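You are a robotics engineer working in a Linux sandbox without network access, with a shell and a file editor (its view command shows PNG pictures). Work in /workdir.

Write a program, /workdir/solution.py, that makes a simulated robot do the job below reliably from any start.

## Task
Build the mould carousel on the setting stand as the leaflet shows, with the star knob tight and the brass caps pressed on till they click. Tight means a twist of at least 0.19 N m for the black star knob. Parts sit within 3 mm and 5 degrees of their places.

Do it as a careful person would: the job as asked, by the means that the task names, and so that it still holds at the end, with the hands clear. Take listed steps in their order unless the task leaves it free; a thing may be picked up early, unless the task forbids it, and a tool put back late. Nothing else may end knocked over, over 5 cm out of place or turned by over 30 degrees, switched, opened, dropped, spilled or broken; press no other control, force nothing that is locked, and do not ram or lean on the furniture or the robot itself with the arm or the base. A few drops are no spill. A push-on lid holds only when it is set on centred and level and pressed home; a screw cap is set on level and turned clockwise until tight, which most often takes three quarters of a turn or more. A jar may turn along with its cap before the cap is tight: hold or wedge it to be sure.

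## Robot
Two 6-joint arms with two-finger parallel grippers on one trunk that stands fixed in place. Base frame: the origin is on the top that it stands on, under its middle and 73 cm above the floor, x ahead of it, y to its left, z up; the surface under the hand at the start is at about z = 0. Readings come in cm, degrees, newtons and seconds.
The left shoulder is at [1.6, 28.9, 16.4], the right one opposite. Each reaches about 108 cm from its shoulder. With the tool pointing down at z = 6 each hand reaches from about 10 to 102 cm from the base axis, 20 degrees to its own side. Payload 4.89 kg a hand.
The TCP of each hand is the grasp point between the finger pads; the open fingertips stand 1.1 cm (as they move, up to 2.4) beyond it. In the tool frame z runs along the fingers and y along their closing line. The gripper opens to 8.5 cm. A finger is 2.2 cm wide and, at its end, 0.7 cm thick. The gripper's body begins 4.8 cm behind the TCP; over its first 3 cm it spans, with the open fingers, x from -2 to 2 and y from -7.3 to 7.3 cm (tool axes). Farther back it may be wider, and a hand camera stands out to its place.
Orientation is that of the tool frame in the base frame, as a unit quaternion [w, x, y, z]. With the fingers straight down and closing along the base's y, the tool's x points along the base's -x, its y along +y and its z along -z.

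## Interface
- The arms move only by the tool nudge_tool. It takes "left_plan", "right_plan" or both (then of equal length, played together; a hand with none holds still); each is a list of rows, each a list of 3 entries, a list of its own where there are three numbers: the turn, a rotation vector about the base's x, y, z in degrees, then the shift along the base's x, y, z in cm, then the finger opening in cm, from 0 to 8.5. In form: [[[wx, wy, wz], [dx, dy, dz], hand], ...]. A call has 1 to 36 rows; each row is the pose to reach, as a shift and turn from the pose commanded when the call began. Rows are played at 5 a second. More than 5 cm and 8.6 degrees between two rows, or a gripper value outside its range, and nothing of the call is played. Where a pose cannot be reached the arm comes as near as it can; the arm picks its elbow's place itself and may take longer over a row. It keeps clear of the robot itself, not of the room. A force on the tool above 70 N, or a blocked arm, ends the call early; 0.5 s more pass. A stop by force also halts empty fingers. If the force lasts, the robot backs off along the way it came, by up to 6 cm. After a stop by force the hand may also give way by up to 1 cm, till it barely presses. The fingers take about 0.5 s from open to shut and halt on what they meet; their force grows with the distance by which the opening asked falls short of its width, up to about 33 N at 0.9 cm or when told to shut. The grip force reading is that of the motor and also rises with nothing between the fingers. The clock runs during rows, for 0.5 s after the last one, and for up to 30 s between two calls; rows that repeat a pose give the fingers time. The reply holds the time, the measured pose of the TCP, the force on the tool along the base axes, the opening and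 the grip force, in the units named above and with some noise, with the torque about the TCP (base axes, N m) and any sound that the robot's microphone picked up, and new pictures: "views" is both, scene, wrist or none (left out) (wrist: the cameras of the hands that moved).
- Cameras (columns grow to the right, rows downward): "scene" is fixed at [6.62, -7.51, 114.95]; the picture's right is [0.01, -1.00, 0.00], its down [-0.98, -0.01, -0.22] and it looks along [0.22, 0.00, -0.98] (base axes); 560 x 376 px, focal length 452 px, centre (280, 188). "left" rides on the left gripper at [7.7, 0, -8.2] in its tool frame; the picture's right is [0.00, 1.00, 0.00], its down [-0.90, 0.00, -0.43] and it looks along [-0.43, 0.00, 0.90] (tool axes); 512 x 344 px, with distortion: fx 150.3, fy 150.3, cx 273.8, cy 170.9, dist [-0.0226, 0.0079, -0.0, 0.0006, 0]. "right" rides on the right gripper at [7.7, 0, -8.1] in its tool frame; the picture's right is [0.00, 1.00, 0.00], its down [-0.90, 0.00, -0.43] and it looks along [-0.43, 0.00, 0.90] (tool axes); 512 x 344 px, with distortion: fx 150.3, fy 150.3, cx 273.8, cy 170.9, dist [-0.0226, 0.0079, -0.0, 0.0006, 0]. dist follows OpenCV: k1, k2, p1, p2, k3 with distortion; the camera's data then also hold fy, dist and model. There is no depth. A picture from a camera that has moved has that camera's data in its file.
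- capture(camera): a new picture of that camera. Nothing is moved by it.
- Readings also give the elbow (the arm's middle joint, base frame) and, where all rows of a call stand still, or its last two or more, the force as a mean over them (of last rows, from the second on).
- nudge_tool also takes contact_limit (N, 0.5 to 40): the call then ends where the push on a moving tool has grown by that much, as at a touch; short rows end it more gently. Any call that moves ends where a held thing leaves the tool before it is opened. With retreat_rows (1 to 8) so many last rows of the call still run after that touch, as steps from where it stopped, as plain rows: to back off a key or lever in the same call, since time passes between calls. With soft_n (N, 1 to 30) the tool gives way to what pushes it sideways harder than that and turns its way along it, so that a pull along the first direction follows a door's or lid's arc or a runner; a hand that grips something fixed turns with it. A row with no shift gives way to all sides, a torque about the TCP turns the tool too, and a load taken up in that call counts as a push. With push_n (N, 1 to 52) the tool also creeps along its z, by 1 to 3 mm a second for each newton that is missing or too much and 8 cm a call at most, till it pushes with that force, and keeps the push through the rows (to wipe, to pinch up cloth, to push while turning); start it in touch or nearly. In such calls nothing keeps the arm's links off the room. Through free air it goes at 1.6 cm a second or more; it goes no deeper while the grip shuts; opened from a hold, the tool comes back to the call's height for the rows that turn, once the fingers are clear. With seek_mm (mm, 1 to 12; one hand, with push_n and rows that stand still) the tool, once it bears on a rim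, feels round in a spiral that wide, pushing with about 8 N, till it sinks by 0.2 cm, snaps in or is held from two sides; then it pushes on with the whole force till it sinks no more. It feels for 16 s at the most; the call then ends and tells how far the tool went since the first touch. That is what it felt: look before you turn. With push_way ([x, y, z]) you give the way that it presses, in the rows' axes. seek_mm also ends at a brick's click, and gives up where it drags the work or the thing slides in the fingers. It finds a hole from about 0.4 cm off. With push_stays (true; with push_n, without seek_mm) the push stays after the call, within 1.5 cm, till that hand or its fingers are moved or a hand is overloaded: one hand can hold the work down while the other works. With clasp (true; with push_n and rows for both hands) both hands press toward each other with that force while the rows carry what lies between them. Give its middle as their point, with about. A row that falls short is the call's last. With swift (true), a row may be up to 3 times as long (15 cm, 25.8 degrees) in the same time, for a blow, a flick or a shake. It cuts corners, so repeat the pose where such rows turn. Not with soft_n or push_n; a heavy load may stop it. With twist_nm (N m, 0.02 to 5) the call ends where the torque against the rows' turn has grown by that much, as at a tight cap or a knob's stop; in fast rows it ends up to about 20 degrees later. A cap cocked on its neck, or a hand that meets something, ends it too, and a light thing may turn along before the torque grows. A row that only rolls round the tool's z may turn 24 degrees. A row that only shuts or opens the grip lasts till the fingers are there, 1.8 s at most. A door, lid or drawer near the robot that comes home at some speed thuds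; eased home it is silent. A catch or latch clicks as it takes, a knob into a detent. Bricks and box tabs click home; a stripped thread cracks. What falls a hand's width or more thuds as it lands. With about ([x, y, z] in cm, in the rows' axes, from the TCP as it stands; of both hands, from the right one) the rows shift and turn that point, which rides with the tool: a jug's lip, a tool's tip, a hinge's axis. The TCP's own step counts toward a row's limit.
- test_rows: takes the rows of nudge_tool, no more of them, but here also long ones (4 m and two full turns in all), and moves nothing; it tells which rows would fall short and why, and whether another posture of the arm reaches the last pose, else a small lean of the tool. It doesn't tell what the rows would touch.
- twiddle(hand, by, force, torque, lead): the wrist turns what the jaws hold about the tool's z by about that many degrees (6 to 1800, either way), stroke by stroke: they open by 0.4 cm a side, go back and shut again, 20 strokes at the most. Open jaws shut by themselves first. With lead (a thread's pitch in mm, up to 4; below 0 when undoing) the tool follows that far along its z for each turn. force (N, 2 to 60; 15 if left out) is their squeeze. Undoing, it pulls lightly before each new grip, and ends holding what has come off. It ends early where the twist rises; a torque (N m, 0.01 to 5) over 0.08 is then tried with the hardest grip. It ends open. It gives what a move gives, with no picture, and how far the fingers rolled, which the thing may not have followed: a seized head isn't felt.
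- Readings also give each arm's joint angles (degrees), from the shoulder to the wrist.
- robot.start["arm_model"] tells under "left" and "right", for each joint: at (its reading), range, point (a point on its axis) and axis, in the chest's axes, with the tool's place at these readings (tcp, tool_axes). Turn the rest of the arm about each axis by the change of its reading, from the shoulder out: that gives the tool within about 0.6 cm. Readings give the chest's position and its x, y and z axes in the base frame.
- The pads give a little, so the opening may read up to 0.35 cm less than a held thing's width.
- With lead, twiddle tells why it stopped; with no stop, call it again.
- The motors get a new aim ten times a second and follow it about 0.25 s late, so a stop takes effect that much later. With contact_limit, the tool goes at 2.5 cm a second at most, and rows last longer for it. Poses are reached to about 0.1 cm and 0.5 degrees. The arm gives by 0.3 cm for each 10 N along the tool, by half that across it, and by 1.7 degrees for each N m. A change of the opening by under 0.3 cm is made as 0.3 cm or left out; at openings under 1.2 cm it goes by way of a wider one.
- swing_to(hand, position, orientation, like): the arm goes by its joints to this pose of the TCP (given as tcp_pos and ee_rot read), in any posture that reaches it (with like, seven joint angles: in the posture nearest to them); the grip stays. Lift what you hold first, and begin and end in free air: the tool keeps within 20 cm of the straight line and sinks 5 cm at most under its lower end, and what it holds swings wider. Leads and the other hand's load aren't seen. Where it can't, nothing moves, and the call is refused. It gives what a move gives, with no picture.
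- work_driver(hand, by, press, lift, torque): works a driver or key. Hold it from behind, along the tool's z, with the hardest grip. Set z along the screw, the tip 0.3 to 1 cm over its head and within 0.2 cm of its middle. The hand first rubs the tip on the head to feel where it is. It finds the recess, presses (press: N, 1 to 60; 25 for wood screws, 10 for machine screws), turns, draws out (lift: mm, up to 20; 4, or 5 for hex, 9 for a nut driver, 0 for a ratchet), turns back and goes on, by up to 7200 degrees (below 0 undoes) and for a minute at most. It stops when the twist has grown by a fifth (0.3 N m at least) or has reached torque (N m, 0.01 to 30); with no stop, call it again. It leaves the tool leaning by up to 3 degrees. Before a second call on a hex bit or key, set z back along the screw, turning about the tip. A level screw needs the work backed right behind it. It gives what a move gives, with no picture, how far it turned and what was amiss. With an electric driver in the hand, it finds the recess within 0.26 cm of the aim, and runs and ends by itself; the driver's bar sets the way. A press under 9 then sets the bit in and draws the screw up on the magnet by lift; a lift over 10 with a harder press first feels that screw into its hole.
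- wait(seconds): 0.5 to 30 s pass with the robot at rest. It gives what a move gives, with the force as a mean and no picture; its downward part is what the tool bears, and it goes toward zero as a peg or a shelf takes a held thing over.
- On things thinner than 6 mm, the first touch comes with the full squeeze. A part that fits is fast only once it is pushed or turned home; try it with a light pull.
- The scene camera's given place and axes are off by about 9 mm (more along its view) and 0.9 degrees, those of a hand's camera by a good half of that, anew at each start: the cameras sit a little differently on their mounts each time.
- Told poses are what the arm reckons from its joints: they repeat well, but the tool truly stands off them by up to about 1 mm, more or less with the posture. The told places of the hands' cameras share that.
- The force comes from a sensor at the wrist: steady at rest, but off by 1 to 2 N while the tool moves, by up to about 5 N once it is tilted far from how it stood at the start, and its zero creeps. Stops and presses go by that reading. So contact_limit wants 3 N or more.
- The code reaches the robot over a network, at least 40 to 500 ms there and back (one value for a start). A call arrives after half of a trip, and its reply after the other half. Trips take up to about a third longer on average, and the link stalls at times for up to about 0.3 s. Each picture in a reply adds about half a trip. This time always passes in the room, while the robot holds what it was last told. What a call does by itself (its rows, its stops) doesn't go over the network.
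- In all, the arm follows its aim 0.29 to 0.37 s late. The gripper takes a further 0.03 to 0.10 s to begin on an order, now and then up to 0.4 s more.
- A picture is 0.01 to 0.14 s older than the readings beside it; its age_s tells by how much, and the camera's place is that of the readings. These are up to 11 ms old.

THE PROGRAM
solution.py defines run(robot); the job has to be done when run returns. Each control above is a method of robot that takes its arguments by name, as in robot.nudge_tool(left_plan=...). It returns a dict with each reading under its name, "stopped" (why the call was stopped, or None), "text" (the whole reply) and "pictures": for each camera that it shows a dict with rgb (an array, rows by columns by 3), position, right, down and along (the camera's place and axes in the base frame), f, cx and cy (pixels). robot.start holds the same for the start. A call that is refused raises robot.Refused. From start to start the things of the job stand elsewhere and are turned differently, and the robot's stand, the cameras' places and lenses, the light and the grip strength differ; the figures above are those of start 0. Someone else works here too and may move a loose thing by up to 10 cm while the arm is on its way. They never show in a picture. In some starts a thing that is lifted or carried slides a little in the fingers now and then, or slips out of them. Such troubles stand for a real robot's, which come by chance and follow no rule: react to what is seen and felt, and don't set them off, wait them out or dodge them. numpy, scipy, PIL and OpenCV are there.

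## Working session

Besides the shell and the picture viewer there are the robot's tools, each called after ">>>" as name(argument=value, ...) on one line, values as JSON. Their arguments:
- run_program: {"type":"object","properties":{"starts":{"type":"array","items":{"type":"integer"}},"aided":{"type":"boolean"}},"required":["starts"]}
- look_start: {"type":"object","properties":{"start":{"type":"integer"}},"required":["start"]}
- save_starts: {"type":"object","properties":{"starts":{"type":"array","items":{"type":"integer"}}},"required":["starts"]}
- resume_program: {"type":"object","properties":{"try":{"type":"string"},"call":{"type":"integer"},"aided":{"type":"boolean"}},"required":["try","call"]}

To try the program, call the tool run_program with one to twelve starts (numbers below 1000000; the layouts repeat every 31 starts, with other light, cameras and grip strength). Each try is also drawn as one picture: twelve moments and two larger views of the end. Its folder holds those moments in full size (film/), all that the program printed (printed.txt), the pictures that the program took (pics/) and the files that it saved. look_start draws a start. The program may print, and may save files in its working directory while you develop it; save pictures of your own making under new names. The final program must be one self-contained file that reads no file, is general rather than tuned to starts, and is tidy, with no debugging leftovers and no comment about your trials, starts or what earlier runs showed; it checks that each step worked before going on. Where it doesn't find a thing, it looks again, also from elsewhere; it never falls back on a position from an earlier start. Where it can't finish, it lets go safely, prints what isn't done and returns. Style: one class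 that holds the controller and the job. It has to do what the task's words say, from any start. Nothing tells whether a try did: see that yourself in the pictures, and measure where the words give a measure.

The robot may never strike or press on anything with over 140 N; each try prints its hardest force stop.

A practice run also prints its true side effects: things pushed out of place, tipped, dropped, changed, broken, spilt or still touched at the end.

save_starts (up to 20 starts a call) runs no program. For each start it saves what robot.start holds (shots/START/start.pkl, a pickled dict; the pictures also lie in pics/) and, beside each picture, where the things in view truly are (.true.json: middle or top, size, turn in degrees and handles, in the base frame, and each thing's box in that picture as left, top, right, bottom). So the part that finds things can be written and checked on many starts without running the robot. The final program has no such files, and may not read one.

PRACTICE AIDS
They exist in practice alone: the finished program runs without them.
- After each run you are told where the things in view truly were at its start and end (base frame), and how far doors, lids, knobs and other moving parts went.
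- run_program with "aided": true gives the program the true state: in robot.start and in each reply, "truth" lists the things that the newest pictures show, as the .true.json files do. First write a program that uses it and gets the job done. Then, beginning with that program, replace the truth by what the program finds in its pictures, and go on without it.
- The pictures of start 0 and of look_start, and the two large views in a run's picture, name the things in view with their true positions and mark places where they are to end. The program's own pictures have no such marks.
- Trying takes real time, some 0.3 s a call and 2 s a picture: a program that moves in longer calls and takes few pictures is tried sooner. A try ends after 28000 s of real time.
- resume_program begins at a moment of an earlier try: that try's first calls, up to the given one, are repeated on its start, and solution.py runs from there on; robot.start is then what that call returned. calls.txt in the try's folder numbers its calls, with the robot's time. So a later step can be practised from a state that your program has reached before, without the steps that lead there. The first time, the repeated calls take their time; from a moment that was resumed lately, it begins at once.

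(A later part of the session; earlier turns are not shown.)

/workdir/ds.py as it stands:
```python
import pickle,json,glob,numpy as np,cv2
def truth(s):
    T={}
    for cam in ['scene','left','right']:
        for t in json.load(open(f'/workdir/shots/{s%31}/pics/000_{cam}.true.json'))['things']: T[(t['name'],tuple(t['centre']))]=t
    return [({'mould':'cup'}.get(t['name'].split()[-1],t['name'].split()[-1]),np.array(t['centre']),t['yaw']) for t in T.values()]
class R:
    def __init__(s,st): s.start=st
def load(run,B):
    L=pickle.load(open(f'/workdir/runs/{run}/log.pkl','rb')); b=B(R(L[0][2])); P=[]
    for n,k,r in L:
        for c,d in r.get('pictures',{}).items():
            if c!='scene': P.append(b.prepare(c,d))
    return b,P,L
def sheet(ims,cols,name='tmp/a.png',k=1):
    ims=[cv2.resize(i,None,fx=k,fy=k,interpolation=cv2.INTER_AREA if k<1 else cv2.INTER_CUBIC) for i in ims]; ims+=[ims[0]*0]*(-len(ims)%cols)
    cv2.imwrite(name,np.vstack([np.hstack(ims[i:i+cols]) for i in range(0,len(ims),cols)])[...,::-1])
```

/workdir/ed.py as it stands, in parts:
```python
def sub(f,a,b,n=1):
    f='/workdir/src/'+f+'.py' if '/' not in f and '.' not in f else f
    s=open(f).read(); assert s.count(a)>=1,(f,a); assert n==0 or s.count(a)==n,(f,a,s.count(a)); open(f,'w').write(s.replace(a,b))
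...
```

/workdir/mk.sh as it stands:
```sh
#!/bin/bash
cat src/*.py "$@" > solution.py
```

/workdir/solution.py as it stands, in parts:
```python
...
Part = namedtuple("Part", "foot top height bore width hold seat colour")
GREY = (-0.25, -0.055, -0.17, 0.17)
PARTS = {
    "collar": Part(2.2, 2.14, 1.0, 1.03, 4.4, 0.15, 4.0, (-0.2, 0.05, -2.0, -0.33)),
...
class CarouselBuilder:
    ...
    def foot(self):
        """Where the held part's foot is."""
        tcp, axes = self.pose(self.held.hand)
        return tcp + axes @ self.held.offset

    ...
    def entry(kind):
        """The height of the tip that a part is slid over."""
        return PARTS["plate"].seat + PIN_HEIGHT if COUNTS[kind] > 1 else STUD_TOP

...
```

```bash
cd /workdir && cat src/i_fit.py final_tail.py dev1.py dev_tail.py
```

```text
    # ------------------------------------------------------------------ fitting

    def seat(self, hand, kind, pin):
        """Where a part's foot belongs, as this arm reckons places."""
        place = self.spindle[hand] + PARTS[kind].seat * UP
        return place if pin is None else place + PIN_CIRCLE * self.heading(self.plate().yaw + FIFTHS[pin])

    def plate(self):
        """The plate once it is fitted, else None."""
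        return next((thing for thing in self.fitted if thing.kind == "plate"), None)

    def best_seating(self, hand, kind, pin, offset, own_axes):
        """Cost, TCP and tool axes of the best way to hold a part as low on its seat as the palm allows."""
        yaws = self.stand.index + 36 + FIFTHS if kind == "plate" else np.arange(0, 360, 7.5)
        axes = self.turn(yaws[:, None] * UP) @ own_axes.T
        tcp = self.seat(hand, kind, pin) - axes @ offset
        if pin is None:
            tcp[:, 2] = np.maximum(tcp[:, 2], STUD_TOP + 0.4 - PALM)
        above = self.entry(kind) + HOVER - PARTS[kind].seat
        under = [thing for thing in self.fitted if kind == "cap" and thing.kind == "cup" and thing.pin == pin]
        cost = self.rate(hand, tcp, axes, PARTS[kind].width + 1.2, np.linspace(0.4 * UP, above * UP, 4), under)
        return cost.min(), tcp[cost.argmin()], axes[cost.argmin()]

    @staticmethod
    def entry(kind):
        """The height of the tip that a part is slid over."""
        return PARTS["plate"].seat + PIN_HEIGHT if COUNTS[kind] > 1 else STUD_TOP

    def fetch(self, kind, pin):
        """Takes a part from straight above, by a hand that can fit it; moves or rights it first if need be."""
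        upright = self.tool(0.0)
        fitters = {hand: self.best_seating(hand, kind, pin, self.grip_point(kind, upright), upright.T)[0]
                   for hand in HANDS}
        if np.isinf(min(fitters.values())):
            raise Setback(f"neither hand has room to fit the {kind}")
        for _ in range(7):
            self.settle_doubts()
            ways = []
            for thing in self.loose:
                for hand in HANDS if thing.kind == kind and thing.votes > 0 and not thing.doubtful else ():
                    extra = 0.5 * self.parked(hand)
                    direct = np.inf if thing.tilt else self.best_grip(hand, thing, False).cost + fitters[hand]
                    ways.append((direct + extra, hand, thing, False))
                    if direct > 7:
                        ways.append((self.best_grip(hand, thing, True).cost + 8 + extra, hand, thing, True))
            if not ways:
                raise Setback(f"no loose {kind} is to be seen")
            cost, hand, thing, leaning = min(ways, key=lambda way: way[0])
            if np.isinf(cost):
                self.make_room(thing)
                continue
            self.take(hand, thing, leaning)
            if not leaning:
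                return
            self.set_aside(min(fitters, key=fitters.get))
        raise Setback(f"the {kind} could not be taken from above")

    def make_room(self, thing):
        """Looks closer at what hems a part in, then plans nearer to the robot's links, at last pushes the part out."""
        for picture in () if self.overhung(thing) else self.circle(self.looker(thing.place), thing.place, STUD_TOP + 6):
            self.carve(picture)
            self.notice(picture, [thing.kind])
        if not any(thing is other for other in self.loose):
            return
        for leeway in (0.0, 0.8, 1.6):
            self.leeway = leeway
            if any(np.isfinite(self.best_grip(hand, thing, True).cost) for hand in HANDS):
                return
        self.shove(thing)

    def carry(self, pin):
        """Carries the held part over its seat, with the hand turned as suits the seat."""
        hand, kind = self.held.hand, self.held.thing.kind
        cost, _, axes = self.best_seating(hand, kind, pin, self.held.offset, self.held.axes)
        if np.isinf(cost):
            raise Setback(f"no room to fit the {kind}")
        self.held.seating, self.clicked = axes, False
        self.hover(pin)

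    def hover(self, pin):
        hand, kind, axes = self.held.hand, self.held.thing.kind, self.held.seating
        over = self.seat(hand, kind, pin) * [1, 1, 0] + (self.entry(kind) + HOVER) * UP
        self.travel(hand, over - axes @ self.held.offset, axes)
        self.twist_zero = self.slide(hand, (0, 0, 0), rest=2)[hand + "_torque"][2]

    def fasten(self, pin):
        """Makes the held part fast on its seat, if it is of such a kind, and lets go of it."""
        hand, kind = self.held.hand, self.held.thing.kind
        if kind == "knob":
            self.screw_knob()
        if kind == "cap":
            self.press_cap()
        thing = self.let_go(self.entry(kind) + HOVER - self.foot()[2])
        thing.place, thing.pin = self.seat(hand, kind, pin), pin
        self.fitted.append(thing)
        self.note("seen", kind, self.take_picture(hand).camera)

    def aim(self, pin):
        """Looks how far the held part has slid down in the fingers, and where its seat is: the plate has play."""
        hand, kind = self.held.hand, self.held.thing.kind
        if not self.gripping(hand, kind):
            raise Setback(f"the {kind} has left the fingers")
        picture, part, axes = self.take_picture(hand), PARTS[kind], self.pose(hand)[1]
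        aside = self.held.aside * axes[:, 1]
        place = self.foot() + aside
        found = self.fit([picture], kind, place - 0.5 * UP, axes @ self.held.axes, [[0, 0, 0.8, 0, 0, 0]])[0]
        self.note("slip", kind, (place - found)[2], self.held.offset.copy(), self.held.aside)
        if (place - found)[2] > 0.12:
            self.held.offset += axes.T @ (found - place)
        if pin is None:
            return self.seat(hand, kind, pin)
        rim = found + (part.foot + 0.15) * self.heading(np.arange(0, 360, 20.0))
        picture.clear &= ~self.covered(picture, np.vstack([rim, rim + part.height * UP]))
        place, yaw = self.fit_resting([picture], "carousel", self.seat(hand, "plate", None), self.plate().yaw, 0.25, 4.5)
        self.note("aim", place - self.spindle[hand], (yaw - self.plate().yaw + 180) % 360 - 180)
        return np.append((place + PIN_CIRCLE * self.heading(yaw + FIFTHS[pin]) - aside)[:2], part.seat)

    def slide_on(self, pin):
        """Lowers the held part over its pin or the spindle as far as it goes, feeling for the way if need be."""
        hand, kind, axes = self.held.hand, self.held.thing.kind, self.held.seating
        for width in (4, 7):
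            seat = self.aim(pin)
            lowest = max(seat[2], self.entry(kind) + 0.4 - PALM - self.held.offset[2])
            home = {"knob": STUD_TOP + 0.15, "cap": seat[2] + 0.4}.get(kind, lowest + 0.2)
            self.go(hand, seat * [1, 1, 0] + (self.entry(kind) + 0.8) * UP - axes @ self.held.offset, axes, 0.04)
            self.lower(hand, self.foot()[2] - max(lowest - 0.1, home - 0.35))
            self.note("down", self.foot() - seat)
            for _ in range(2):
                if self.foot()[2] > home or kind == "knob":
                    self.push(hand, 9, seek_mm=width)
                    self.note("seek", self.foot() - seat)
                if kind == "plate" and home < self.foot()[2] < INDEX_TOP + 0.3:
                    self.feel_for_index(home)
                if not self.gripping(hand, kind):
                    raise Setback(f"the {kind} has left the fingers")
                if self.foot()[2] < home:
                    return
                if self.foot()[2] > self.entry(kind) - 0.3:
                    break
            self.slide(hand, (self.entry(kind) + HOVER - self.foot()[2]) * UP, step=1.0, contact_limit=20)
        raise Setback(f"the {kind} does not slide on")

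    def feel_for_index(self, home):
        """Turns the plate to and fro on the red pin till one of its holes drops over it."""
        for turn in (4, -8, 13, -18):
            rows = [(share * turn * UP, (0, 0, 0)) for share in np.linspace(0, 1, 2 * abs(turn) + 1)[1:]]
            self.play(self.held.hand, rows, push_n=5, twist_nm=0.15)
            self.note("index", self.foot())
            if self.foot()[2] < INDEX_TOP - 0.7:
                self.push(self.held.hand, 7)
            if self.foot()[2] < home:
                return

    def free_roll(self, hand, way):
        """How far the wrist can roll this way (1 is anticlockwise), in whole sixths of a turn."""
        tcp, axes = self.pose(hand)
        rolled = self.turn(way * np.arange(15, 241, 15.0)[:, None] * UP) @ axes
        joints = self.joints_for(hand, np.tile(tcp, (len(rolled), 1)), rolled)
        free = (self.clearance(hand, joints, PARTS["knob"].width + 1.4) > 0) & (np.abs(joints[:, 5]) < 2.6)
        return 60 * (np.logical_and.accumulate(free).sum() // 4)

    def screw_knob(self):
        """Runs the knob down its thread stroke by stroke, then tightens it in small steps."""
        hand, width = self.held.hand, PARTS["knob"].width
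        start, turned = self.foot()[2], 0
        while True:
            if turned > 360 * 12:
                raise Setback("the knob does not come tight")
            stroke = self.free_roll(hand, -1)
            if stroke:
                rows = [(-angle * UP, (0, 0, 0)) for angle in np.arange(7.5, stroke + 1, 7.5)]
                before = self.pose(hand)[1]
                if self.play(hand, rows, push_n=5, twist_nm=0.11)["stopped"]:
                    if self.tighten_knob():
                        self.note("tight", turned, start, self.foot())
                        return
                    stroke = -self.turn_between(before, self.pose(hand)[1])[2] % 360
                turned += stroke
                self.note("stroke", turned, self.foot(), self.readings[hand + "_torque"][2])
            if not self.gripping(hand, "knob"):
                raise Setback("the knob has left the fingers")
            foot = max(min(start, STUD_TOP) - THREAD_PITCH * turned / 360, PARTS["knob"].seat)
            self.set_fingers(hand, width + 1.4)
            back = self.free_roll(hand, 1)
            axes = self.tool(self.yaw_of(self.pose(hand)[1]) + back)
            if back:
                self.play(hand, [(angle * UP, (0, 0, 0)) for angle in np.arange(20, back + 1, 20.0)])
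            self.held.offset = self.grip_point("knob", axes)
            self.go(hand, self.spindle[hand] + foot * UP - axes @ self.held.offset, axes, 0.05)
            self.set_fingers(hand, width - 1.3)

    def tighten_knob(self):
        """Turns on in small steps while the knob resists; tells whether the twist was reached."""
        hand = self.held.hand
        for _ in range(10):
            twist = self.slide(hand, (0, 0, 0), rest=3)[hand + "_torque"][2] - self.twist_zero
            self.note("twist", twist)
            if twist > KNOB_TWIST:
                return True
            self.slide(hand, (0, 0, 0), -3 * UP)
        return False

    def press_cap(self):
        """Presses the held cap till it clicks, or till it withstands a light pull."""
        for force in (24, 34):
            self.push(self.held.hand, force)
            self.note("press", self.foot(), self.clicked)
            if self.clicked:
                return
        if not self.holds_fast():
            raise Setback("the cap does not click")

    def holds_fast(self):
        """Tries the held part with a light pull, which takes it off its seat if it is loose."""
        hand, rise = self.held.hand, self.entry(self.held.thing.kind) + HOVER - self.foot()[2]
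        self.slide(hand, 0.1 * UP, rest=2)
        return rise > 1 and bool(self.slide(hand, rise * UP, step=0.2, contact_limit=6)["stopped"])

    def clear_stand(self):
        """Moves away the parts that the plate would overhang."""
        for _ in range(12):
            self.settle_doubts()
            near = [thing for thing in self.loose if thing.kind != "plate" and thing.votes > 0 and not thing.doubtful
                    and np.linalg.norm(thing.place - self.stand.place) < CLEAR_RADIUS]
            ways = [(self.best_grip(hand, thing, True).cost + 1.5 * self.parked(hand), hand, thing)
                    for thing in near for hand in HANDS]
            if not ways:
                return
            cost, hand, thing = min(ways, key=lambda way: way[0])
            if np.isinf(cost):
                self.make_room(thing)
                continue
            self.take(hand, thing, True)
            self.set_aside(min(HANDS, key=lambda one: np.linalg.norm(self.stand.place - SHOULDER * MIRROR[one])
                               - 10 * (one == hand)))

    # ------------------------------------------------------------------ the job

    def find_on_seat(self, pin):
        """Tells whether the part that left the fingers has slid onto its seat, and if so takes hold of it again."""
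        hand, kind, axes = self.held.hand, self.held.thing.kind, self.held.seating
        part, seat = PARTS[kind], self.seat(hand, kind, pin)
        self.held.offset = self.grip_point(kind, axes)
        self.hover(pin)
        if kind == "collar":
            picture = self.take_picture(hand)
            face = self.project(picture, self.face(SimpleNamespace(kind=kind, place=seat, yaw=0.0, tilt=0)))
            return self.sample(self.coloured(picture, kind), face).mean() > 0.7
        if not self.lower(hand, self.foot()[2] - seat[2] - {"knob": 0.6}.get(kind, 0.1)):
            self.set_fingers(hand, part.width - 1.3)
            if self.gripping(hand, kind):
                return True
            self.set_fingers(hand, part.width + 1.2)
        self.slide(hand, (self.entry(kind) + HOVER - self.foot()[2]) * UP, step=2.0)
        return False

    def recover(self, kind, pin):
        """After a setback: puts down what is held or looks for what is lost; tells whether it is on its seat."""
        if self.trying is not None:
            self.failed_poses.append(self.trying)
            self.trying = None
        if self.held is not None:
            hand, kind, self.last_seen = self.held.hand, self.held.thing.kind, self.foot()
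            near_seat = self.held.seating is not None and np.linalg.norm(
                (self.foot() - self.seat(hand, kind, pin))[:2]) < 6
            if self.gripping(hand, kind):
                if near_seat and self.holds_fast():
                    return True
                self.set_aside(hand)
                return False
            self.set_fingers(hand, PARTS[kind].width + 1.2)
            if near_seat and self.find_on_seat(pin):
                return True
            self.held = None
        if self.missing(kind) > 0:
            self.search(kind, self.stand.place if self.last_seen is None else self.last_seen)
        return False

    def step(self, kind, pin):
        """Fits one part, trying anew after each setback."""
        setback, self.leeway = None, 0.0
        for _ in range(7):
            try:
                if not (setback and self.recover(kind, pin)):
                    if kind == "plate":
                        self.clear_stand()
                    self.fetch(kind, pin)
                    self.carry(pin)
                    self.slide_on(pin)
                self.fasten(pin)
                return
            except Setback as error:
                self.note("SETBACK", str(error))
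                setback = error
        raise setback

    def put_down(self):
        """Lets go safely of what is still held: on its pin, on a free spot, or on what is right under it."""
        hand, kind = self.held.hand, self.held.thing.kind
        threaded = self.held.seating is not None and self.foot()[2] < self.entry(kind) + 0.2
        if self.gripping(hand, kind) and not threaded:
            with suppress(Setback):
                return self.set_aside(hand)
            self.lower(hand, self.foot()[2])
        self.let_go(self.rise(kind) + 4)

    def build(self):
        """Does the job, leaves the hands clear and tells how far it got."""
        try:
            self.survey()
            for kind, pin in STEPS:
                self.step(kind, pin)
            print("The carousel is built: the knob is tight and all five caps are pressed on.")
        except Setback as error:
            undone = Counter(kind for kind, _ in STEPS[len(self.fitted):])
            print(f"Stopped: {error}. Not fitted:", ", ".join(f"{count} x {kind}" for kind, count in undone.items()))
        finally:
            if self.held is not None:
                with suppress(Setback):
                    self.put_down()
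            for hand in HANDS:
                with suppress(Setback):
                    self.park(hand)


def run(robot):
    CarouselBuilder(robot).build()

    def note(self, *a):
        self.robot.log.append(('note', a, {}))

class Dev(CarouselBuilder):
    armed = due = False
    def keep(self, i):
        import pickle
        pickle.dump({k: v for k, v in vars(self).items() if k not in ('robot', 'readings')}, open(f'state{i}.pkl', 'wb'))
        self.robot.log.append(('step', (i, STEPS[min(i, 19)], sum(n not in ('note', 'step', 'start') for n, _, _ in self.robot.log)), {}))
    def survey(self):
        import pickle
        if RESUME: vars(self).update(pickle.load(open(f'/workdir/runs/{RESUME[0]}/state{RESUME[1]}.pkl', 'rb')))
        else: super().survey()
        self.rng = getattr(self, 'rng', None) or np.random.default_rng(int(abs(self.stand.place[0]) * 1e6))
    def step(self, kind, pin):
        i = STEPS.index((kind, pin))
        if i < len(self.fitted) or i >= LAST: return
        self.keep(i); self.due = i != 1 and self.rng.uniform() < RATE
        super().step(kind, pin)
        if i == LAST - 1: self.keep(LAST)
    def hover(self, pin):
        self.armed, self.due = self.due, False
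        super().hover(pin)
    def play(self, hand, rows, **o):
        if not (self.armed and self.held and self.held.hand == hand): return super().play(hand, rows, **o)
        self.armed = False
        k = int(self.rng.uniform(LO, HI) * len(rows)); w = self.opening[hand]
        plan = [[list(map(float, t)), list(map(float, s)), w + 2.8 * (i >= k - 1)] for i, (t, s) in enumerate(rows[:k + 2])]
        self.readings = self.robot.nudge_tool(**{hand + '_plan': plan}, views='none')
        self.readings = self.robot.nudge_tool(**{hand + '_plan': [[[0, 0, 0], [0, 0, 0], w]] * 2}, views='none')
        self.note('STAGED', self.held.thing.kind, self.foot() - self.stand.place)
        raise Setback('staged drop')
def run(robot):
    import traceback
    robot = _Log(robot)
    try: Dev(robot).build()
    except Exception: print(traceback.format_exc()[-600:])
    finally: robot.save()
RESUME = None
LAST = 20
RATE, LO, HI = 0.0, 0.15, 0.95

class _Log:
    def __init__(s, robot):
        s._r = robot; s.start = robot.start; s.Refused = robot.Refused; s.log = [('start', {}, robot.start)]
    def __getattr__(s, n):
        f = getattr(s._r, n)
        def call(**k):
            r = f(**k); s.log.append((n, k, r)); return r
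        return call
    def save(s):
        import pickle; pickle.dump(s.log, open('log.pkl', 'wb'))
```

```bash
cd /workdir && cat ed.py t_mv.py dv.py sm.py; ls runs | tail -30
```

```text
def sub(f,a,b,n=1):
    f='/workdir/src/'+f+'.py' if '/' not in f and '.' not in f else f
    s=open(f).read(); assert s.count(a)>=1,(f,a); assert n==0 or s.count(a)==n,(f,a,s.count(a)); open(f,'w').write(s.replace(a,b))
def swap(f,name,new):
    """replace method `name` (with decorators) by new text"""
    import re
    f='/workdir/src/'+f+'.py'; s=open(f).read()
    m=re.search(r'(    @\w+\n)*    def '+name+r'\(.*?(?=\n\n    (?:@|def |# ---)|\Z)',s,re.S); assert m,name
    end='\n' if m.end()==len(s) else ''
    s=s[:m.start()]+new.strip('\n')+end+s[m.end():] if new else s[:m.start()].rstrip('\n')+end+s[m.end():]
    open(f,'w').write(s)
# shows the pictures behind "not where it was seen" setbacks
from dv import *
import sys,glob
ims=[]
for run in sorted(sum((glob.glob(f'runs/{a}*') for a in sys.argv[1:]),[])):
    try: A=pickle.load(open(run+'/log.pkl','rb'))
    except Exception: continue
    c=0; st=None
    for n,k,r in A:
        if n=='step': st=k[0]
        elif n=='note':
            if k[0]=='SETBACK' and 'not where' in k[1]:
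                kind=k[1].split()[1]; b,L=builder(run[5:],st); p=pic(b,L,c); h=p.camera; tcp,ax=b.pose(h)
                spot=(tcp+ax@b.grip_point(kind,ax))*[1,1,0]
                s=b.settle([p],kind,spot); T=tests(b,p,s)
                if 'face=0.0' not in T or 'table=1.0' not in T:
                    print(run[9:],c,kind,T); im=show(b,p,s,70); cv2.putText(im,f'{run[14:]} #{c}',(3,14),0,.5,(255,255,0)); ims.append(im)
                else: print(run[9:],c,kind,'bare table')
        elif n!='start': c+=1
if ims: sheet(ims,6,k=.9)
# helpers: builder with state from a run, pictures by call number
from ds import *
import solution as S
from types import SimpleNamespace as NS
np.set_printoptions(precision=2,suppress=True,linewidth=200)
def calls(run): return [x for x in pickle.load(open(f'runs/{run}/log.pkl','rb')) if x[0] not in('note','step')]
def builder(run,i):
    L=calls(run); b=S.CarouselBuilder(R(L[0][2])); vars(b).update(pickle.load(open(f'runs/{run}/state{i}.pkl','rb')))
    for t in b.loose+b.fitted+[b.stand]: vars(t).setdefault('tilt',0); vars(t).setdefault('doubtful',False)
    return b,L
def pic(b,L,i):
    j=i
    while L[j][0]=='capture': j-=1
    b.readings=L[j][2]; (c,d),=L[i][2]['pictures'].items(); return b.prepare(c,d)
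def crop(b,p,point,s,size=260,gamma=.7,pts=()):
    c=b.project(p,np.array(point,float)); M=np.array([[2*s/size,0,c[0]-s],[0,2*s/size,c[1]-s]])
    im=cv2.warpAffine((255*(p.rgb/255.)**gamma).astype(np.uint8),M,(size,size),flags=cv2.INTER_CUBIC|cv2.WARP_INVERSE_MAP)
    for u in pts: cv2.circle(im,tuple(((u-c+s)*size/2/s).astype(int).tolist()),1,(255,0,255))
    return im
def tests(self,picture,thing):
    kind, part, place, axes = thing.kind, S.PARTS[thing.kind], thing.place, self.frame(thing.yaw, thing.tilt)
    edges = self.trace(picture, kind, place, axes)
    pixels, normals = edges.pixels[edges.silhouette], edges.normals[edges.silhouette]
    if not len(pixels): return 'unseen'
    colour = self.coloured(picture, kind)
    band = max(2.8, 0.3 * picture.focal[0] / np.linalg.norm(place - self.camera_pose(picture)[0]))
    face, around = self.project(picture, self.face(thing)), pixels + band * normals
    bright = picture.tone.mean(2)
    shade = np.log(np.median(self.sample(bright, pixels - 1.5 * normals)) / np.median(self.sample(bright, pixels + 2 * band * normals)))
    middle = self.project(picture, place + part.height * S.UP + 0.1 * self.heading(S.FIFTHS))
    hole = np.log(np.median(self.sample(bright, face)) / self.sample(bright, middle).mean())
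    d=dict(share=edges.share,face=self.sample(colour, face).mean(),inner=self.sample(colour, pixels - 1.5 * normals).mean(),table=self.sample(picture.table, around).mean(),carr=self.sample(colour, around).mean(),edge=np.median(self.edge_strength(picture, pixels, normals)),shade=shade,hole=hole,g=np.median(self.sample(picture.green,face)),b=np.median(self.sample(picture.blue,face)),lev=np.median(self.sample(picture.rgb[...,1],face)))
    if kind=='knob' and not thing.tilt: d['lobed']=self.match(picture, kind, place, axes, S.TOP_EDGE) - self.match(picture, kind, place, self.frame(thing.yaw + 30), S.TOP_EDGE)
    return ' '.join(f'{k}={v:.2f}' for k,v in d.items())
def show(b,p,t,s=45):
    e=b.trace(p,t.kind,t.place,b.frame(t.yaw,t.tilt)); return crop(b,p,t.place+S.UP*.5,s,pts=e.pixels[::2])
# compact summary of runs: sm.py RUN...
import pickle,sys,glob,numpy as np
for run in sorted(sum((glob.glob(f'runs/{a}*') for a in sys.argv[1:]),[])):
    try: L=pickle.load(open(run+'/log.pkl','rb'))
    except Exception as e: print(run,e); continue
    c=0; out=[]; last=None; seeks=0; slips=[]; prev=None; line=None
    def add(s):
        global prev,line
        key=s.split(' ',1)[1]
        if line!=(last and last[0]): out.append(f'\n  step{last and last[0]}:'); line=last and last[0]; prev=None
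        out.append('*' if key==prev else ' '+s+';'); prev=key
    for n,k,r in L:
        if n=='step': last=k
        elif n=='note':
            if k[0]=='SETBACK' and k[1]!='staged drop': add(f'#{c} '+('DROP' if 'left the' in k[1] or 'come up' in k[1] else k[1][:70].replace('the ','').replace(' is not where it was seen',' moved').replace(' is to be seen','')))
            if k[0]=='STAGED': add(f'#{c} STAGED {k[1]} r{np.hypot(*k[2][:2]):.0f} z{k[2][2]:.0f}')
            if k[0]=='shove': add(f'#{c} shove {k[2][0]:.0f},{k[2][1]:.0f},{k[2][2]:.0f}') if np.isfinite(k[3]) else 0
            if k[0]=='seek': seeks+=1
            if k[0]=='slip' and k[2]>.25: slips.append(f'{k[1]}#{c}:{k[2]:.1f}')
        elif n!='start':
            c+=1
            if 'leant' in r.get('text',''): add(f"#{c} LEANT")
            if 'out of reach' in r.get('text',''): add(f"#{c} SHORT")
    print(run[5:],'step',last and last[0],'calls',c,'seeks',seeks,'slips',*slips,''.join(out))
    p=open(run+'/printed.txt').read().strip()
    if p and 'Setback' not in p: print('   PRINT',p[-300:].replace('\n',' / '))
016_start6
016_start7
016_start8
016_start9
017_start0
018_start13
019_start44
020_start10
021_start14
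021_start15
021_start16
021_start18
021_start19
021_start21
021_start22
021_start23
022_start0
023_start24
023_start25
023_start26
023_start27
023_start28
023_start29
023_start30
023_start46
023_start47
023_start52
023_start53
023_start54
024_start20
```

```bash
cd /workdir && cat > tmp/p.py <<'EOF'
import sys; sys.path.insert(0,'/workdir')
from ed import *
sub('i_fit','''            for _ in range(2):
                if self.foot()[2] > home or kind == "knob":
''','''            for attempt in range(6):
                before = self.foot()[2]
                if before > home or kind == "knob":
''')
sub('i_fit','''                if self.foot()[2] > self.entry(kind) - 0.3:
                    break
''','''                if self.foot()[2] > self.entry(kind) - 0.3 or (attempt and self.foot()[2] > before - 0.25):
                    break
''')
sub('i_fit','''        setback, self.leeway = None, 0.0
        for _ in range(7):''','''        setback, self.leeway = None, 0.0
        for _ in range(10):''')
sub('f_see','''        bright = picture.tone.mean(2)
        if kind == "knob" or (expected and thing.tilt):''','''        bright = picture.tone.mean(2)
        if expected:
            colour |= picture.rgb.max(2) > GLARE
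        if kind == "knob" or (expected and thing.tilt):''')
sub('a_head','''GREY = (-0.25, -0.055, -0.17, 0.17)
''','''GREY, GLARE = (-0.25, -0.055, -0.17, 0.17), 240
''')
EOF
python3 tmp/p.py && ./mk.sh dev1.py dev_tail.py && python3 -m py_compile solution.py && tail -22 solution.py | head -8; grep -n "^RATE\|^RESUME\|^LAST" solution.py
```

```text
        self.note('STAGED', self.held.thing.kind, self.foot() - self.stand.place)
        raise Setback('staged drop')
def run(robot):
    import traceback
    robot = _Log(robot)
    try: Dev(robot).build()
    except Exception: print(traceback.format_exc()[-600:])
    finally: robot.save()
1781:RESUME = None
1782:LAST = 20
1783:RATE, LO, HI = 0.0, 0.15, 0.95
```

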